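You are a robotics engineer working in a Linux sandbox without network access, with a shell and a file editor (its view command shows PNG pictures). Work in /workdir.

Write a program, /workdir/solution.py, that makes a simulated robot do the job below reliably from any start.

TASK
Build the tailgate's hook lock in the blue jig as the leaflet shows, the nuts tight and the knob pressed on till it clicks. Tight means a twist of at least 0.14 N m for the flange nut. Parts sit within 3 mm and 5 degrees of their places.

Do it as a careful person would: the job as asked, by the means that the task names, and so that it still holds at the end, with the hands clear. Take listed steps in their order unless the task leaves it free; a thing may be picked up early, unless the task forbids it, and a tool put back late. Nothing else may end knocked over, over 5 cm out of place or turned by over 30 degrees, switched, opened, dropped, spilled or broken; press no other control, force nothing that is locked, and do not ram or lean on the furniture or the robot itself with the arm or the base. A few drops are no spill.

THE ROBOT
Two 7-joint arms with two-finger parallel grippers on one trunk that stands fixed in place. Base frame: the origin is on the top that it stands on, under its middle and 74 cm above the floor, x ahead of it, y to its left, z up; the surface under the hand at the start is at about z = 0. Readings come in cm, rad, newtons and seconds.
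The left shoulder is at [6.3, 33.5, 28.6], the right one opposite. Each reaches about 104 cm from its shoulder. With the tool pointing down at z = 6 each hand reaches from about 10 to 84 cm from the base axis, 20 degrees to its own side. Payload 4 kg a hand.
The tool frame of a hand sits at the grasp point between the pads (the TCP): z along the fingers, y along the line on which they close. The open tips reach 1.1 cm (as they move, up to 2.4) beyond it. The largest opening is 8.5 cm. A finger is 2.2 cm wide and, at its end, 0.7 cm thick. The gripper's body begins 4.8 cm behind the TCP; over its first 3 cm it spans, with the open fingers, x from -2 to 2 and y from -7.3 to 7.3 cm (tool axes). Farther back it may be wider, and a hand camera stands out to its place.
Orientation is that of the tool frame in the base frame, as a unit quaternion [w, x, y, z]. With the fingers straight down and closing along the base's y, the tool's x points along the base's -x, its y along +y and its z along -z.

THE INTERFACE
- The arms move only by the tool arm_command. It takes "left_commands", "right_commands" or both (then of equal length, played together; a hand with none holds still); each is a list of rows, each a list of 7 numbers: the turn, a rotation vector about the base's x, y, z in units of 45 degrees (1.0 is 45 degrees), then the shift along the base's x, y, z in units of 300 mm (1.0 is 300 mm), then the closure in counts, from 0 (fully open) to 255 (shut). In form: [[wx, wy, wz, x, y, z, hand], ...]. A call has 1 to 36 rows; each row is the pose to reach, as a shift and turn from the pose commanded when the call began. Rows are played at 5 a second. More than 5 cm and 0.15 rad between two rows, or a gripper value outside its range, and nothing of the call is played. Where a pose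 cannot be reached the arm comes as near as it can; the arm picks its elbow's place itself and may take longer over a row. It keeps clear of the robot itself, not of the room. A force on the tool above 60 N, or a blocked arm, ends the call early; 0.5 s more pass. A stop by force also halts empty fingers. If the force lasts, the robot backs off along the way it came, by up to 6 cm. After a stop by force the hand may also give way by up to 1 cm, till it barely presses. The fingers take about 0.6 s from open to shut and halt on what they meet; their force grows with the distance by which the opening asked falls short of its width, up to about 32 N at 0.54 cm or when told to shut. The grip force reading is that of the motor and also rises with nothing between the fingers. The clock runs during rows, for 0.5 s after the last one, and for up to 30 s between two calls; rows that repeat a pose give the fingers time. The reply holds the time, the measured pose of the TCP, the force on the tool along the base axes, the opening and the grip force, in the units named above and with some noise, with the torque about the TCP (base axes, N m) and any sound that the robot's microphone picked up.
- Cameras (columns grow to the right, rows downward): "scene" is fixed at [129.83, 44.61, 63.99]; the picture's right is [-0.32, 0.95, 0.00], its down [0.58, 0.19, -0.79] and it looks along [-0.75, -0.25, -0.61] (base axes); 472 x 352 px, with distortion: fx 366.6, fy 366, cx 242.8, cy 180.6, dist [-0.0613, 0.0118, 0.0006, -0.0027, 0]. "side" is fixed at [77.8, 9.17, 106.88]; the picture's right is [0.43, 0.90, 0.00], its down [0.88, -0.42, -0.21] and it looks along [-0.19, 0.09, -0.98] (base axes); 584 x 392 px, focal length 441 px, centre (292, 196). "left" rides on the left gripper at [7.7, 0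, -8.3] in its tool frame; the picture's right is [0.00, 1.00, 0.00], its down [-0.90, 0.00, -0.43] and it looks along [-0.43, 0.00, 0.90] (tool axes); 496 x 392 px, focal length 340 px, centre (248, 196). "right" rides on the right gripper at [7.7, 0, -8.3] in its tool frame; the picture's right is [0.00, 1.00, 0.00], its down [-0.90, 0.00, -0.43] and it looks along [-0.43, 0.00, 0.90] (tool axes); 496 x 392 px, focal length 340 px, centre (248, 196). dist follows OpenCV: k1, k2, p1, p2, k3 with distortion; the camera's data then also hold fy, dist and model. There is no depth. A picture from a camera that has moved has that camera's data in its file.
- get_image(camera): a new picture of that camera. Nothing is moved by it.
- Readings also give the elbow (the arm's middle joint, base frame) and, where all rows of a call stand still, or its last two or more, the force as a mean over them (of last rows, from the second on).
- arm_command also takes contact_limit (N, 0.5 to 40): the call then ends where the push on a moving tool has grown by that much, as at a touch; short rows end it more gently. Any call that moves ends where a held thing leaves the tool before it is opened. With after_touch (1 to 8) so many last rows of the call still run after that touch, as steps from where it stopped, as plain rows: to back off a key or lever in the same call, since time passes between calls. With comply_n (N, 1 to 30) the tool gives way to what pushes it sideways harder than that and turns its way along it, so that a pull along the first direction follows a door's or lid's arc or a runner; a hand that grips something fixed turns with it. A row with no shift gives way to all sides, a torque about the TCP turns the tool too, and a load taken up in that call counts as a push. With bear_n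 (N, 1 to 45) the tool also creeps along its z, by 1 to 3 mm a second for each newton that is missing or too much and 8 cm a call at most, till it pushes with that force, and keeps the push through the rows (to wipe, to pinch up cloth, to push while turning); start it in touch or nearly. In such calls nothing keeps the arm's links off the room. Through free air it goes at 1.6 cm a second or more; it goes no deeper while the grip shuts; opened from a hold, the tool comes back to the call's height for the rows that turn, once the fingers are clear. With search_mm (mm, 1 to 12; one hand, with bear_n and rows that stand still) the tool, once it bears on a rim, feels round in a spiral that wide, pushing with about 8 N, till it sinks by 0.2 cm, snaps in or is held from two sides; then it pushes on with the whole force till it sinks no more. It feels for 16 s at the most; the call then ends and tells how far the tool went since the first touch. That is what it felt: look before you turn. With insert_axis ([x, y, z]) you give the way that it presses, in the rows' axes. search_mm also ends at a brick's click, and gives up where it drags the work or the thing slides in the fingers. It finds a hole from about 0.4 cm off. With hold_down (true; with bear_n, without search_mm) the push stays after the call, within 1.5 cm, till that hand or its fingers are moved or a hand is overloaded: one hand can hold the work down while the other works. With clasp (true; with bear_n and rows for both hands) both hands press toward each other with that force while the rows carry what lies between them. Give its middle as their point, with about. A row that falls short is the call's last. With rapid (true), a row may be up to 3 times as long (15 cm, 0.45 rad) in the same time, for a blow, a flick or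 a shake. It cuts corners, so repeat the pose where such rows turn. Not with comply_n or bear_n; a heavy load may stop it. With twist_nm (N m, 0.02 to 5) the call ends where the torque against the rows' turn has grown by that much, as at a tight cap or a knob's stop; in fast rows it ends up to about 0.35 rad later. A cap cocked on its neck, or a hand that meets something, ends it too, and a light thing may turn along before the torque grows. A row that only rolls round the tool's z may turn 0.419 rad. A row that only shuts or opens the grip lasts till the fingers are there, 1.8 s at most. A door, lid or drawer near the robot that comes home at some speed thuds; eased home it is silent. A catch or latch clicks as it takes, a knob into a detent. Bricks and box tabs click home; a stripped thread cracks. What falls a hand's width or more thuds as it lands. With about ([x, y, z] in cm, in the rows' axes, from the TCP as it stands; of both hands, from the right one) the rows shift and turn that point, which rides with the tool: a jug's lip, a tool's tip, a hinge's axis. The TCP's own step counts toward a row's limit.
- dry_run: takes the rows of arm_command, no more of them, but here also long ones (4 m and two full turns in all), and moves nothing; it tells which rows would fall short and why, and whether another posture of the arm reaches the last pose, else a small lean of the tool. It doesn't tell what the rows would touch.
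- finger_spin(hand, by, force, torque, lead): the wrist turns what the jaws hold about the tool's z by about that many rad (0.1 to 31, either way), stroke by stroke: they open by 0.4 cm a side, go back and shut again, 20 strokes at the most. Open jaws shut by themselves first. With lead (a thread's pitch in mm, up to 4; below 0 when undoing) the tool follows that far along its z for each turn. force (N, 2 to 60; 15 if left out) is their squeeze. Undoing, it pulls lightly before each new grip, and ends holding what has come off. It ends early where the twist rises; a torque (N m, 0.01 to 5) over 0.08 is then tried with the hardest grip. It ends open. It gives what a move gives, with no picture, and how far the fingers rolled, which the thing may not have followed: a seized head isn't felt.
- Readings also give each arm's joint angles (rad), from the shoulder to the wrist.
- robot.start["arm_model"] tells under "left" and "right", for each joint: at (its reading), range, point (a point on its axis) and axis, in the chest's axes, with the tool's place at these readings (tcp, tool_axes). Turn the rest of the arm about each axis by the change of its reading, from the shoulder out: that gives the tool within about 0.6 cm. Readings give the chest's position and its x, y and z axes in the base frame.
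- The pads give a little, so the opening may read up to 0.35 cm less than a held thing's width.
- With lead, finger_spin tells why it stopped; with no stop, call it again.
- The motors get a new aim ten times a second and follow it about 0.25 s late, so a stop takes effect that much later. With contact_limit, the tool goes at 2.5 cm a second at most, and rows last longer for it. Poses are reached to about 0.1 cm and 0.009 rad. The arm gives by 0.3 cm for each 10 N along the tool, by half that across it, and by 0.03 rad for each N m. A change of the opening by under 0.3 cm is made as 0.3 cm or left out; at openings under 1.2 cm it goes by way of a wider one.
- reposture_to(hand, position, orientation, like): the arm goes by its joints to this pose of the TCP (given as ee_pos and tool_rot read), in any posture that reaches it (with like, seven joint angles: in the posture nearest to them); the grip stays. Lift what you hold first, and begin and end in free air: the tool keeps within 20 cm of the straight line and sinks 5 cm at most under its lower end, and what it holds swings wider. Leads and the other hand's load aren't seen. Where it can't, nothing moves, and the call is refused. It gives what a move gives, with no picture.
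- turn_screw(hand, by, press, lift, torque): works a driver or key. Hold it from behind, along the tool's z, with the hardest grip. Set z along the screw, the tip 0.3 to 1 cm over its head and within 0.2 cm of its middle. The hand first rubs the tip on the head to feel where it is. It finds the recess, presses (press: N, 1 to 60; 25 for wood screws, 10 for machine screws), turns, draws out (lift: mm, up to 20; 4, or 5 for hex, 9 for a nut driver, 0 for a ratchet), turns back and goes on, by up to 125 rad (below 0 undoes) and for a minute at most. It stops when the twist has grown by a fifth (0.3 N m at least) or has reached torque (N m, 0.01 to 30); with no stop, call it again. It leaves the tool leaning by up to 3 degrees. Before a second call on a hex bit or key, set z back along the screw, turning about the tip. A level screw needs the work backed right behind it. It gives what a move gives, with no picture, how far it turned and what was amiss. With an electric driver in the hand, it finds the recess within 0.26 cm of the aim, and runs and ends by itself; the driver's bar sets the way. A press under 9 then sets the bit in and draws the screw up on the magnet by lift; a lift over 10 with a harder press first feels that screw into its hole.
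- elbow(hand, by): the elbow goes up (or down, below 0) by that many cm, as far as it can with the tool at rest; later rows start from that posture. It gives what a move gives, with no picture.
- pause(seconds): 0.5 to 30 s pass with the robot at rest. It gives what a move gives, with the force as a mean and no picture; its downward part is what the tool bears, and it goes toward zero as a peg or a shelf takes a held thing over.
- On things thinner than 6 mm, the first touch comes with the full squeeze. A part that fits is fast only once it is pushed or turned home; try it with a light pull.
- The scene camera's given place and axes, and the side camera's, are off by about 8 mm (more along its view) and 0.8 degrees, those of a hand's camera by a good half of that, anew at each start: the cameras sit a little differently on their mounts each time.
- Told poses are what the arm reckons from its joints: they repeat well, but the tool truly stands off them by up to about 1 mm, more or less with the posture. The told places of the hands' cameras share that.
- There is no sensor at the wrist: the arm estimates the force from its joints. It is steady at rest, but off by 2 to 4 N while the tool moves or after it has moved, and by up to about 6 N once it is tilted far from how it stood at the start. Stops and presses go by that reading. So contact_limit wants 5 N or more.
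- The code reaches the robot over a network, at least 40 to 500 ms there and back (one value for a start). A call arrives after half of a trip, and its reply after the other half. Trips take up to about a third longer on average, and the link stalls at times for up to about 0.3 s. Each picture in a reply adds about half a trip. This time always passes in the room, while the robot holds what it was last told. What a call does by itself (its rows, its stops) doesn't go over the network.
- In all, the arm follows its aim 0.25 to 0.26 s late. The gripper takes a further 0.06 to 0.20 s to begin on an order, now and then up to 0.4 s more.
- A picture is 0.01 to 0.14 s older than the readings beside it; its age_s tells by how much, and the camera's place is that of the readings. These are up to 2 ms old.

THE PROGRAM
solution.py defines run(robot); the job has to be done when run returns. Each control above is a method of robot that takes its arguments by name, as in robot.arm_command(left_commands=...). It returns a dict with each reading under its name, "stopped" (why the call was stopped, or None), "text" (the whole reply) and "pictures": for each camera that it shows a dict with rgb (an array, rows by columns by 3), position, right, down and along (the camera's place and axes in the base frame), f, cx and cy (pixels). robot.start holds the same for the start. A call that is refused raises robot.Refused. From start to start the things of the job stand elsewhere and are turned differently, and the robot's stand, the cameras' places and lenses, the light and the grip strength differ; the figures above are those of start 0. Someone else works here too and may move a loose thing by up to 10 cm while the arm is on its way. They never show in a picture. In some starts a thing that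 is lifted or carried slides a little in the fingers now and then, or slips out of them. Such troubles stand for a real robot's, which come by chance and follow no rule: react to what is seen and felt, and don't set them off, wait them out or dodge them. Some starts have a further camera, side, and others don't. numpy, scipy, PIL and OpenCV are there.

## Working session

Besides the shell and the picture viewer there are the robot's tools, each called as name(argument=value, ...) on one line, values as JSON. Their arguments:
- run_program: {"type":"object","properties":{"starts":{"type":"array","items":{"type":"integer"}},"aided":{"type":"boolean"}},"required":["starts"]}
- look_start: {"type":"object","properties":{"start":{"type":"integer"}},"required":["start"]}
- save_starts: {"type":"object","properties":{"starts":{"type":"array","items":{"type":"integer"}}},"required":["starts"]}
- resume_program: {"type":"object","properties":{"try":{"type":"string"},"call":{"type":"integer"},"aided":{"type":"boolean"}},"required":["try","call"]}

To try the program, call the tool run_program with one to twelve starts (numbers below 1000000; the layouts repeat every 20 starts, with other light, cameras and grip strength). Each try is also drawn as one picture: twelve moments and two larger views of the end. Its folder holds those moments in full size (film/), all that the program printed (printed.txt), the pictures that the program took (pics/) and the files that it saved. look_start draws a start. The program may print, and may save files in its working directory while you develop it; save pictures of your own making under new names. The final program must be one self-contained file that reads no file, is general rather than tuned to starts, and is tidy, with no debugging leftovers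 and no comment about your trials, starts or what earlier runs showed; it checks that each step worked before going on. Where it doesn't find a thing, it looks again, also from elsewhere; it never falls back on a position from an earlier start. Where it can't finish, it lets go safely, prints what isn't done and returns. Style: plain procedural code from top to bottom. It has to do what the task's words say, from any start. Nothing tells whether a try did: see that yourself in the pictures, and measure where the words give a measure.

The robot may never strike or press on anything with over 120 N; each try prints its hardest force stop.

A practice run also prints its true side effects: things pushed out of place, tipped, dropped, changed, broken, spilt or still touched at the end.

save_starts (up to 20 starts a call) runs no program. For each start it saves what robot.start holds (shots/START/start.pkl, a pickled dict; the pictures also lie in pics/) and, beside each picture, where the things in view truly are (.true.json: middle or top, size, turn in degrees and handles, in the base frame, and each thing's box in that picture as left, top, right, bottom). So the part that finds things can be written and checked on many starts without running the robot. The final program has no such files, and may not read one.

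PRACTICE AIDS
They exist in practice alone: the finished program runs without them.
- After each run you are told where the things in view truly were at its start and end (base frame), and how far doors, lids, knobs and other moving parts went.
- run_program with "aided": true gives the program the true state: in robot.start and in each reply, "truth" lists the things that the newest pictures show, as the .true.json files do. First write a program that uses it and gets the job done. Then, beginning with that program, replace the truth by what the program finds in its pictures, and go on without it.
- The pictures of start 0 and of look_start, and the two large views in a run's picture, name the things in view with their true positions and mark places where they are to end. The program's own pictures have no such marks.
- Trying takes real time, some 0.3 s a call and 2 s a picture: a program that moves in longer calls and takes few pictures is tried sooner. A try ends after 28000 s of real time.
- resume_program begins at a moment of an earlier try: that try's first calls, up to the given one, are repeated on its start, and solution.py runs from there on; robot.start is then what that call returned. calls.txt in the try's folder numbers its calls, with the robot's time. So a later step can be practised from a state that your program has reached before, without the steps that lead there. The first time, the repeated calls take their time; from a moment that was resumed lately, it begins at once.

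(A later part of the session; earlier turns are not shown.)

View /workdir/runs/026_start47/film.png

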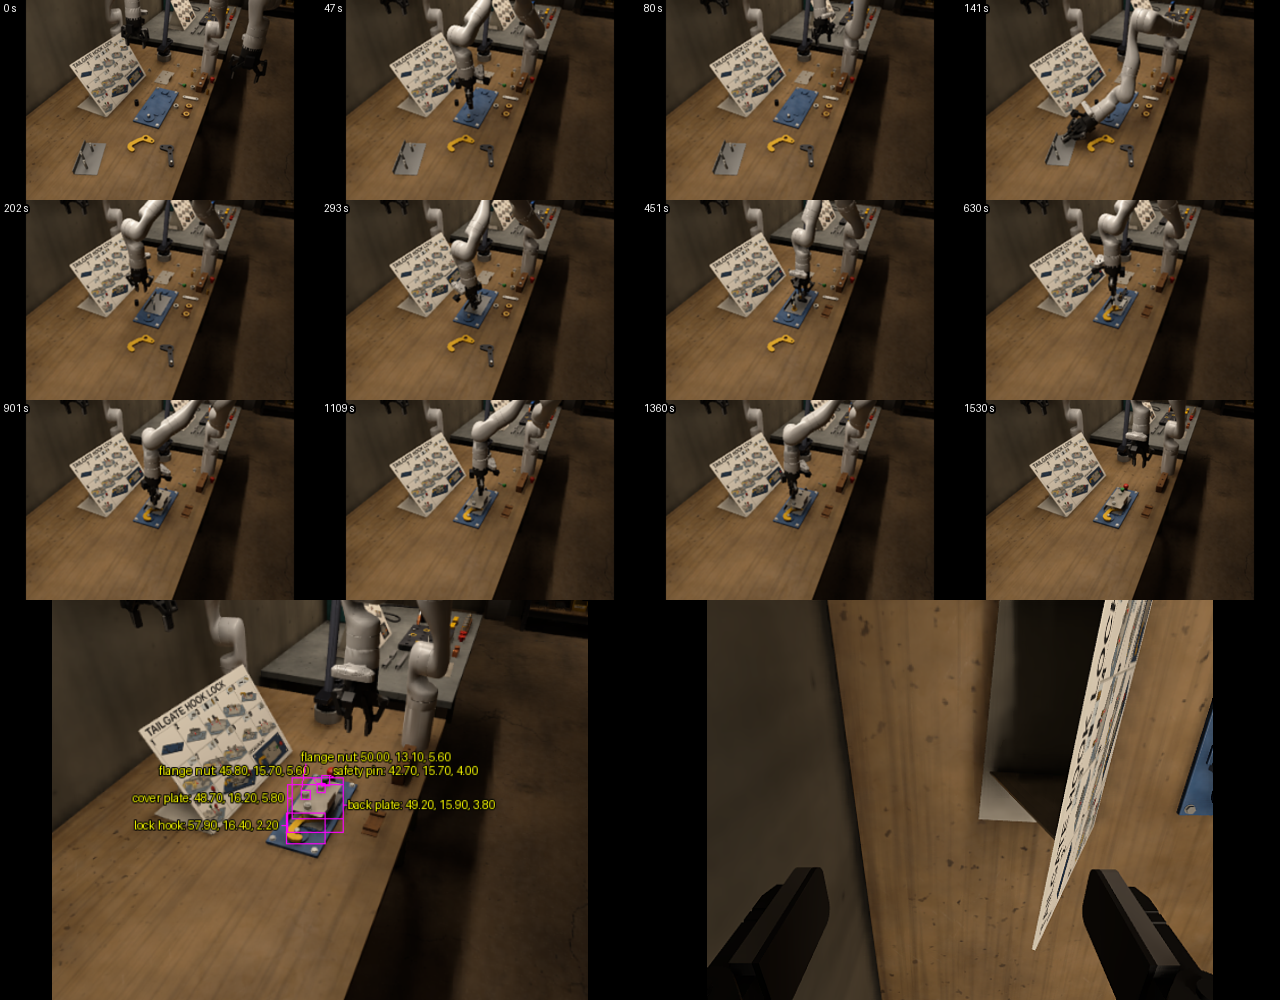

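```bash
cd /workdir && awk '/CHECKPOINT .* step 7/{p=1} /CHECKPOINT .* step 8/{p=0} p' runs/026_start40/log.txt | cut -c1-260; cat lv.py
```

```text
CHECKPOINT 215 step 7 hook
216 t=405.6 arm_co 2r d=[0. 0. 0.] w=[0. 0. 0.] g=172  -> [41.8, 15.72, 8.32] F [-0.4, 0.0, 0.2] T [0.0, 0.02, -0.19] op 2.75 0.0  | 
217 t=406.5 arm_co 1r d=[-0.008  0.008  2.945] w=[-0.002 -0.006 -0.   ] g=172  -> [41.89, 15.69, 11.27] F [0.5, 0.6, 0.1] T [-0.03, 0.25, -0.21] op 2.75 0.2  | 
218 t=413.6 repost   -> [82.85, 19.94, 11.45] F [-1.1, -0.1, 0.3] T [0.04, -0.01, -0.17] op 2.75 0.2  | 
219 t=414.4 arm_co 1r d=[-0.007 -0.008 -0.62 ] w=[-0.003 -0.002 -0.006] g=172  -> [82.85, 19.9, 10.78] F [-0.7, 0.6, 0.8] T [-0.01, -0.03, -0.17] op 2.75 0.0  | 
220 image left
221 t=416.7 arm_co 3r d=[4.681 5.212 0.015] w=[0.002 0.001 0.001] g=172  -> [87.5, 25.04, 10.77] F [0.1, -0.1, 0.1] T [0.03, 0.03, -0.13] op 2.75 0.0  | 
222 image left
   # review hook 0.847 [92.109 15.189  0.021] True
   # plan hook 9.543 False [88.903 19.13   2.836] 32.0
223 t=419.4 arm_co 3r d=[ 1.384 -5.976 -6.378] w=[0.001 0.001 0.   ] g=172  -> [88.93, 19.26, 4.41] F [-0.8, 0.5, 0.5] T [-0.01, -0.02, -0.17] op 2.75 0.0  | 
224 image left
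   # still 0.933
225 t=421.1 arm_co 4r d=[-0.008 -0.039 -1.59 ] w=[0.001 0.    0.001] g=172 {'contact_limit': 9} -> [88.86, 19.16, 2.79] F [-0.1, 0.6, -0.3] T [-0.04, -0.08, -0.17] op 2.75 0.1  | 
226 t=423.3 arm_co 2r d=[0. 0. 0.] w=[0. 0. 0.] g=254  -> [88.91, 19.13, 2.78] F [-0.5, 1.6, 0.4] T [-0.08, -0.05, -0.19] op 1.89 23.8  | 
227 image left
   # grip hook 0.976 [-0.     0.027 -0.017 -0.002  0.003 -0.01 ] 1.89
228 t=425.8 arm_co 8r d=[ 0.014 -0.006  3.97 ] w=[-0.002  0.001 -0.002] g=254 {'contact_limit': 11.4} -> [88.9, 19.13, 6.8] F [0.3, 0.8, -2.1] T [0.12, 0.05, -0.44] op 1.89 23.3  | 
229 image left
   # grip hook 0.976 [-0.005  0.008 -0.011  0.001  0.002 -0.001] 1.89
230 t=431.0 arm_co 2r d=[-0.007  0.     4.987] w=[ 0.001 -0.     0.   ] g=254  -> [88.8, 19.08, 11.36] F [-0.4, 0.4, -3.9] T [0.02, -0.01, 0.0] op 1.89 23.8  | 
231 t=439.8 repost   -> [70.17, 8.58, 11.75] F [1.7, 0.6, -0.7] T [-0.08, 0.46, -0.13] op 1.89 23.6  | 
232 t=441.0 arm_co 2r d=[ 0.017 -0.018 -5.977] w=[ 0.    -0.004  0.004] g=254  -> [70.19, 8.51, 5.78] F [1.0, 0.8, 0.1] T [-0.08, 0.4, -0.13] op 1.89 24.1  | 
233 image left
   # grip hook 0.988 [ 0.004  0.003 -0.014 -0.001  0.001 -0.001] 1.89
234 t=442.2 arm_co 1r d=[ 0.003  0.017 -0.486] w=[-0.002  0.001 -0.   ] g=254  -> [70.17, 8.54, 5.28] F [1.4, 0.8, 0.7] T [-0.18, 0.48, 0.03] op 1.89 23.8  | 
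235 t=445.4 arm_co 13r d=[ 0.006  0.007 -2.547] w=[-0.001  0.001 -0.001] g=254 {'contact_limit': 6} -> [70.23, 8.6, 2.82] F [0.9, 0.6, 1.6] T [-0.16, 0.34, 0.07] op 1.89 23.3  | 
   # down 0.042 [74.    12.    -0.047]
236 t=446.7 arm_co 2r d=[0. 0. 0.] w=[0. 0. 0.] g=172  -> [70.2, 8.59, 2.72] F [1.2, 1.1, 2.4] T [-0.24, 0.34, 0.03] op 2.75 0.1  | 
237 t=447.7 arm_co 2r d=[-0.002  0.011  2.069] w=[-0.001 -0.002  0.002] g=172  -> [70.23, 8.61, 4.87] F [1.5, 0.8, 1.9] T [-0.05, 0.5, 0.0] op 2.75 0.0  | 
238 t=459.2 repost   -> [72.33, 8.12, 11.67] F [-0.4, 0.3, 1.3] T [-0.06, 0.11, -0.13] op 2.75 0.0  | 
239 image left
240 t=461.0 arm_co 2r d=[-4.276  3.43  -0.019] w=[-0.003  0.001 -0.004] g=172  -> [68.03, 11.49, 11.57] F [-0.6, 0.7, -0.3] T [-0.17, 0.02, -0.05] op 2.75 0.1  | 
241 image left
   # review hook 0.87 [74.042 12.039  0.003] True
   # plan hook 3.272 True [70.822  9.329  2.729] -0.074
242 t=462.8 arm_co 3r d=[ 2.775 -2.203 -7.392] w=[ 0.001 -0.    -0.001] g=172  -> [70.9, 9.28, 4.28] F [0.9, -0.2, 0.6] T [0.01, 0.32, 0.01] op 2.75 0.1  | 
243 image left
   # still 0.868
244 t=464.5 arm_co 4r d=[-0.023  0.015 -1.519] w=[ 0.001 -0.001  0.001] g=172 {'contact_limit': 9} -> [70.76, 9.35, 2.68] F [-0.4, 1.2, 0.5] T [-0.21, 0.03, 0.06] op 2.75 0.1  | 
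245 t=465.7 arm_co 2r d=[0. 0. 0.] w=[0. 0. 0.] g=254  -> [70.8, 9.33, 2.73] F [-0.2, 0.9, 0.7] T [-0.15, 0.07, -0.07] op 1.96 23.9  | 
246 image left
   # grip hook 0.94 [-0.017  0.025 -0.088  0.01   0.001  0.001] 1.96
247 t=468.5 arm_co 9r d=[-0.002 -0.004  4.011] w=[-0.    -0.001 -0.001] g=254 {'contact_limit': 11.4} -> [70.77, 9.32, 6.77] F [-0.8, -0.4, -3.0] T [-0.04, 0.07, -0.24] op 1.96 23.1  | 
248 image left
   # grip hook 0.935 [ 0.005 -0.002 -0.005  0.002 -0.001 -0.   ] 1.96
249 t=475.6 repost   -> [58.08, 14.2, 13.99] F [1.3, 1.5, -2.4] T [-0.23, 0.21, -0.03] op 1.96 23.8  | 
250 image left
   # grip hook 0.873 [ 0.007  0.011 -0.005 -0.    -0.003  0.003] 1.96
   # lock [-0.044 -0.004 -0.005 -0.     0.     0.001]
   # lock [-0.021 -0.001 -0.     0.     0.    -0.   ]
251 t=477.0 arm_co 2r d=[-0.096  0.033 -3.989] w=[-0.    -0.002  0.002] g=254  -> [57.92, 14.26, 10.01] F [-0.2, 1.1, -1.0] T [-0.09, 0.1, -0.01] op 1.96 23.3  | 
252 image left
   # grip hook 0.871 [-0.002 -0.001  0.008 -0.    -0.    -0.   ] 1.96
   # lock [ 0.     0.004 -0.007 -0.     0.     0.   ]
   # lock [-0.011 -0.001  0.     0.     0.    -0.   ]
253 t=478.3 arm_co 1r d=[ 0.006 -0.002 -0.016] w=[-0.    -0.002 -0.001] g=254  -> [57.93, 14.25, 10.0] F [-0.1, 1.3, -1.3] T [-0.13, 0.08, 0.0] op 1.96 23.3  | 
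254 t=483.9 arm_co 36r d=[ 0.012 -0.003 -5.055] w=[ 0.    -0.001 -0.002] g=254 {'contact_limit': 6} -> [58.04, 14.21, 6.89] F [1.9, -0.1, -1.1] T [-0.03, 0.17, 0.15] op 1.96 23.9 stopped in row 25: TOUCH | 
   # stuck 2.507
255 t=487.6 arm_co 2r d=[0. 0. 0.] w=[0. 0. 0.] g=254 {'bear_n': 9, 'search_mm': 2, 'insert_axis': [0, 0, -1]} -> [58.3, 14.1, 6.35] F [1.0, 0.3, -0.8] T [-0.11, 0.08, -0.01] op 1.96 23.5 stopped in row 2: it sank and bears again, or is held from two sides | t
256 t=489.6 arm_co 15r d=[-0.015  0.042 -2.013] w=[-0.009 -0.008  0.004] g=254 {'contact_limit': 6} -> [58.3, 14.11, 6.35] F [0.6, 1.0, -1.3] T [-0.11, -0.02, 0.06] op 1.96 23.9 stopped in row 7: TOUCH | 
   # stuck 1.984
257 t=506.8 arm_co 2r d=[0. 0. 0.] w=[0. 0. 0.] g=254 {'bear_n': 9, 'search_mm': 2, 'insert_axis': [0, 0, -1]} -> [58.43, 14.04, 5.96] F [0.2, 3.9, 5.4] T [-0.14, 0.34, -0.51] op 1.92 23.9  | the left tool went since the first touch: [0.13, -0.07, -0.36]
258 t=508.2 arm_co 10r d=[-0.019 -0.048 -1.623] w=[-0.008  0.002 -0.018] g=254 {'contact_limit': 6} -> [58.44, 14.03, 5.94] F [1.7, 2.7, -0.5] T [-0.06, 0.37, -0.13] op 1.92 23.8 stopped in row 4: TOUCH | 
   # stuck 1.551
259 t=525.4 arm_co 2r d=[0. 0. 0.] w=[0. 0. 0.] g=254 {'bear_n': 9, 'search_mm': 2, 'insert_axis': [0, 0, -1]} -> [58.46, 14.06, 5.74] F [-0.7, 1.4, 6.7] T [0.02, 0.25, 0.12] op 1.92 23.3  | the left tool went since the first touch: [0.01, 0.0, -0.19]
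260 image left
   # grip hook 0.863 [ 0.3   -0.087  1.03  -0.044 -0.241 -0.018] 1.92
   # seat [ 0.231 -0.017  2.368  0.083  0.226 -0.025] [-0.7  1.4  6.7]
261 t=529.5 arm_co 15r d=[-0.53  0.19  4.26] w=[0.001 0.008 0.016] g=254 {'contact_limit': 11.4} -> [57.95, 14.28, 9.57] F [1.0, 1.2, -2.4] T [-0.19, 0.14, -0.14] op 1.92 23.7  | 
262 t=530.7 arm_co 3r d=[-0.202  0.088  4.428] w=[-0.077 -0.24  -0.002] g=254  -> [57.71, 14.4, 13.98] F [0.6, 1.0, -1.1] T [-0.09, 0.23, -0.21] op 1.92 24.2  | 
263 image left
   # grip hook 0.96 [ 0.002 -0.041 -0.023 -0.016  0.003 -0.007] 1.92
   # lock [-0.008  0.007 -0.013  0.     0.     0.001]
   # lock [ 0.094 -0.027  0.     0.     0.     0.   ]
264 t=532.2 arm_co 2r d=[ 0.121  0.006 -3.985] w=[-0.015  0.005  0.007] g=254  -> [57.82, 14.46, 9.98] F [-0.1, 0.1, -0.2] T [0.1, 0.27, -0.08] op 1.92 23.6  | 
265 image left
   # grip hook 0.96 [-0.002  0.005 -0.027 -0.005  0.002  0.001] 1.92
   # lock [ 0.012 -0.002 -0.013  0.     0.    -0.   ]
   # lock [ 0.002 -0.005  0.     0.    -0.     0.001]
266 t=533.5 arm_co 1r d=[ 0.029 -0.013  0.019] w=[-0.005  0.003 -0.003] g=254  -> [57.87, 14.45, 10.04] F [-0.6, 0.0, -0.7] T [0.11, 0.13, -0.03] op 1.92 24.0  | 
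267 t=539.1 arm_co 36r d=[-0.05  -0.064 -5.058] w=[ 0.    -0.001 -0.002] g=254 {'contact_limit': 6} -> [57.9, 14.35, 6.97] F [1.6, 0.0, -0.2] T [-0.3, 0.16, -0.14] op 1.92 23.6 stopped in row 25: TOUCH | 
   # stuck 2.549
268 t=543.5 arm_co 2r d=[0. 0. 0.] w=[0. 0. 0.] g=254 {'bear_n': 9, 'search_mm': 3, 'insert_axis': [0, 0, -1]} -> [58.05, 14.27, 6.01] F [2.3, 0.4, -1.0] T [0.04, 0.17, -0.12] op 1.92 23.9 stopped in row 2: it sank and bears again, or is held from two sides | 
269 t=545.0 arm_co 11r d=[-0.008  0.081 -1.642] w=[-0.02  -0.006  0.007] g=254 {'contact_limit': 6} -> [58.06, 14.35, 6.01] F [0.7, -0.6, -2.0] T [-0.04, -0.02, 0.01] op 1.92 24.3 stopped in row 4: TOUCH | 
   # stuck 1.604
270 t=562.3 arm_co 2r d=[0. 0. 0.] w=[0. 0. 0.] g=254 {'bear_n': 9, 'search_mm': 3, 'insert_axis': [0, 0, -1]} -> [58.06, 14.39, 5.84] F [-1.5, 0.4, 6.5] T [-0.04, 0.07, -0.3] op 1.92 24.2  | the left tool went since the first touch: [0.01, 0.06, -0.17]
271 image left
   # grip hook 0.861 [ 0.11  -0.035  0.757  0.01  -0.201 -0.011] 1.92
   # seat [ 0.091  0.035  2.148  0.013  0.194 -0.012] [-1.5  0.4  6.5]
272 t=566.5 arm_co 15r d=[-0.19  0.06  4.2 ] w=[ 0.005  0.007 -0.006] g=254 {'contact_limit': 11.4} -> [57.89, 14.49, 9.53] F [-0.1, 0.5, -2.1] T [-0.07, 0.05, -0.28] op 1.92 24.0  | 
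273 t=567.5 arm_co 2r d=[-0.386 -0.06   4.481] w=[-0.024 -0.205  0.02 ] g=254  -> [57.41, 14.42, 13.89] F [0.7, -0.5, -2.0] T [0.15, -0.05, -0.22] op 1.92 24.0  | 
274 image left
   # grip hook 0.927 [ 0.008  0.041 -0.017  0.005 -0.001  0.01 ] 1.92
   # lock [ 0.015  0.052 -0.003 -0.     0.    -0.001]
   # lock [ 0.039  0.025  0.    -0.     0.     0.001]
275 t=569.0 arm_co 2r d=[ 0.077  0.072 -3.951] w=[ 0.004 -0.002 -0.008] g=254  -> [57.55, 14.53, 9.99] F [-0.2, -0.5, -0.8] T [0.19, 0.22, -0.11] op 1.92 24.2  | 
276 image left
   # grip hook 0.927 [ 0.002 -0.008 -0.001 -0.005 -0.001 -0.   ] 1.92
   # lock [-0.003 -0.01  -0.003 -0.     0.     0.   ]
   # lock [0.016 0.001 0.    0.    0.    0.001]
277 t=570.3 arm_co 1r d=[ 0.015 -0.005  0.016] w=[-0.004 -0.     0.002] g=254  -> [57.54, 14.51, 10.0] F [-0.1, -0.4, -0.9] T [0.18, 0.22, -0.11] op 1.92 23.7  | 
278 t=578.2 arm_co 36r d=[ 0.014  0.068 -4.435] w=[-0.001 -0.     0.002] g=254 {'contact_limit': 6} -> [57.62, 14.56, 5.59] F [3.7, -2.1, -0.7] T [-0.18, 0.22, -0.09] op 1.92 24.1  | 
279 t=580.2 arm_co 7r d=[-0.014  0.004 -1.208] w=[0. 0. 0.] g=254 {'contact_limit': 6} -> [57.53, 14.51, 4.63] F [1.1, -2.1, 3.2] T [0.17, -0.01, -0.03] op 1.92 23.9  | 
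280 image left
   # grip hook 0.942 [ 0.043 -0.009 -0.041  0.013 -0.004 -0.003] 1.92
   # seat [-0.068  0.028  0.152 -0.009  0.003 -0.004] [ 1.1 -2.1  3.2]
281 t=582.6 arm_co 2r d=[0. 0. 0.] w=[0. 0. 0.] g=172  -> [57.52, 14.51, 4.64] F [0.1, -0.1, 0.3] T [0.08, 0.08, -0.02] op 2.75 0.2  | 
282 t=583.6 arm_co 2r d=[-0.028 -0.031  2.003] w=[ 0.001 -0.002 -0.   ] g=172  -> [57.54, 14.52, 6.32] F [0.6, 0.2, -0.4] T [-0.04, 0.22, -0.26] op 2.75 0.1  | 
283 image left
   # lock [-0.008 -0.031 -0.018 -0.     0.    -0.   ]
   # lock [-0.014  0.006 -0.     0.    -0.     0.001]
   # settle hook 0.916 [-0.053 -0.021  0.     0.    -0.    -0.002]
exec(open('/workdir/sv.py').read())
def view_at(run, n):
    pic, png, op, st = pickle.load(open(f'/workdir/runs/{run}/views/{n}.pkl', 'rb')); vars(S).clear(); vars(S).update(st); S.shapes = SHAPES
    v = make_view({**pic, 'rgb': cv2.imdecode(png, 1)}); v.told, v.opening, v.wood = v.camera, op, S.wood; v.truth = pic.get('truth'); return placed(v)
def cp(run, n):
    vars(S).clear(); vars(S).update(pickle.load(open(f'/workdir/runs/{run}/cp/{n}.pkl', 'rb'))); S.shapes = SHAPES
def show(run, n, s=2, gain=1.3, crop=None, lines=True):
    v = view_at(run, n); ms = [(t.kind, t.pose if t is not S.held else v.tool @ S.grip) for t in S.things if t.kind != 'leaflet']
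    bl = [x for k, p in ms for x in solids(S.shapes[k], p)]
    return draw(v, ms if lines else [], s, crop, gain, bl)
def nums(run): return sorted(int(f.split('/')[-1][:-4]) for f in glob.glob(f'/workdir/runs/{run}/views/*.pkl'))
if __name__ == '__main__' and len(__import__('sys').argv) > 2:
    import sys
    run = sys.argv[1]; ns = [int(x) for x in sys.argv[2:]]
    ns = nums(run)[ns[0]:] if ns[0] < 0 else ns
    mont([show(run, n, 2 if len(ns) < 5 else 1) for n in ns], '/workdir/v/a.png', 2 if len(ns) < 5 else 4, 1, [str(n) for n in ns])
```

```bash
cd /workdir && ls v | grep -i -E "leaf|lf" ; ls; awk 'length > 120 {print FILENAME": "FNR": "length}' src/*.py; cat build.py
```

```text
D.pkl
build.py
cal.pkl
cal0.py
cal2.pkl
core.py
dev.py
e.py
ed.py
geo.py
jig.pkl
lg.sh
lib0.py
lv.py
mont.py
nt.sh
o1.txt
o2.txt
pics
resume.txt
runs
shapes_dev.py
shots
sm.py
sm.sh
solution.py
src
src_021
src_022
src_024
src_026
start0
sv.py
t.py
t10.py
t2.py
t3.py
t4.py
t5.py
t6.py
t7.py
t8.py
t9.py
tints.pkl
tune.py
v
vis0.py
x_exp.py
x_run.py
x_survey.py
src/b_parts.py: 55: 132
src/b_parts.py: 63: 137
src/b_parts.py: 66: 142
src/b_parts.py: 69: 132
src/d_arm.py: 67: 126
src/d_arm.py: 68: 122
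src/d_arm.py: 77: 132
src/d_arm.py: 86: 147
src/e_look.py: 73: 132
src/e_look.py: 127: 148
src/e_look.py: 209: 155
src/e_look.py: 210: 129
src/e_look.py: 215: 126
src/e_look.py: 248: 128
src/f_find.py: 263: 125
src/g_grasp.py: 47: 140
src/g_grasp.py: 196: 135
src/h_handle.py: 97: 129
src/h_handle.py: 161: 140
src/i_build.py: 48: 129
src/i_build.py: 50: 134
src/i_build.py: 94: 124
src/r_run.py: 53: 126
import sys,glob
src=''.join(open(f).read() for f in sorted(glob.glob('/workdir/src/[a-y]_*.py')))
open('/workdir/core.py','w').write(src)
for f in sys.argv[1:]: src+='\n\n'+open(f).read()
open('/workdir/solution.py','w').write(src)
```

```bash
cd /workdir && ls -t v | head -30; ls runs | head -20; ls runs/001*/pics | head -30
```

```text
a.png
b.png
world18.pkl
world17.pkl
world8.pkl
world16.pkl
world7.pkl
world15.pkl
world6.pkl
world14.pkl
world5.pkl
world13.pkl
world4.pkl
world3.pkl
world12.pkl
world2.pkl
world11.pkl
world10.pkl
world1.pkl
world9.pkl
world0.pkl
c.png
002_start0
003_start0
004_start0
005_start12
005_start15
006_start5
007_start12
007_start9
008_start0
008_start1
008_start2
008_start3
008_start4
008_start5
009_start10
009_start11
009_start13
009_start14
009_start15
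009_start16ls: cannot access 'runs/001*/pics': No such file or directory
```

```bash
cd /workdir && cat > /tmp/lf.py <<'EOF'
exec(open('/workdir/lv.py').read().split("if __name__")[0])
best = []
for run in ['002_start0', '003_start0', '004_start0']:
    print(run, len(glob.glob(f'/workdir/runs/{run}/pics/*.png')))
fs = sorted(glob.glob('/workdir/runs/002_start0/pics/*.png')); print([f.split('/')[-1] for f in fs])
EOF
python /tmp/lf.py
```

```text
002_start0 16
003_start0 5
004_start0 30
['000_left.png', '000_right.png', '000_scene.png', '000_side.png', '006_left.png', '008_left.png', '011_left.png', '013_left.png', '015_left.png', '018_left.png', '020_left.png', '022_left.png', '025_left.png', '027_left.png', '029_left.png', '033_left.png']
```

```bash
cd /workdir && python -c "
import cv2, glob, numpy as np
fs = sorted(glob.glob('runs/002_start0/pics/0[0-9][0-9]_left.png'))[1:]
sc = [((cv2.imread(f).min(2) > 110).mean(), f) for f in fs]
print(sorted(sc)[::-1][:12])
top = [f for _, f in sorted(sc)[::-1][:6]]
ims = [cv2.imread(f) for f in sorted(top)]
cv2.imwrite('v/a.png', np.vstack([np.hstack(ims[:3]), np.hstack(ims[3:6])]))
"
```

```text
[(np.float64(0.6173880842659645), 'runs/002_start0/pics/018_left.png'), (np.float64(0.6117614384463462), 'runs/002_start0/pics/020_left.png'), (np.float64(0.498241030283081), 'runs/002_start0/pics/022_left.png'), (np.float64(0.4924035138248848), 'runs/002_start0/pics/027_left.png'), (np.float64(0.48109364713627384), 'runs/002_start0/pics/029_left.png'), (np.float64(0.45779501316655696), 'runs/002_start0/pics/015_left.png'), (np.float64(0.44042647300855825), 'runs/002_start0/pics/011_left.png'), (np.float64(0.4091867593811718), 'runs/002_start0/pics/008_left.png'), (np.float64(0.40659459348255433), 'runs/002_start0/pics/025_left.png'),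 (np.float64(0.3784767939433838), 'runs/002_start0/pics/033_left.png'), (np.float64(0.36493478439763), 'runs/002_start0/pics/006_left.png'), (np.float64(0.35143906352863724), 'runs/002_start0/pics/013_left.png')]
```

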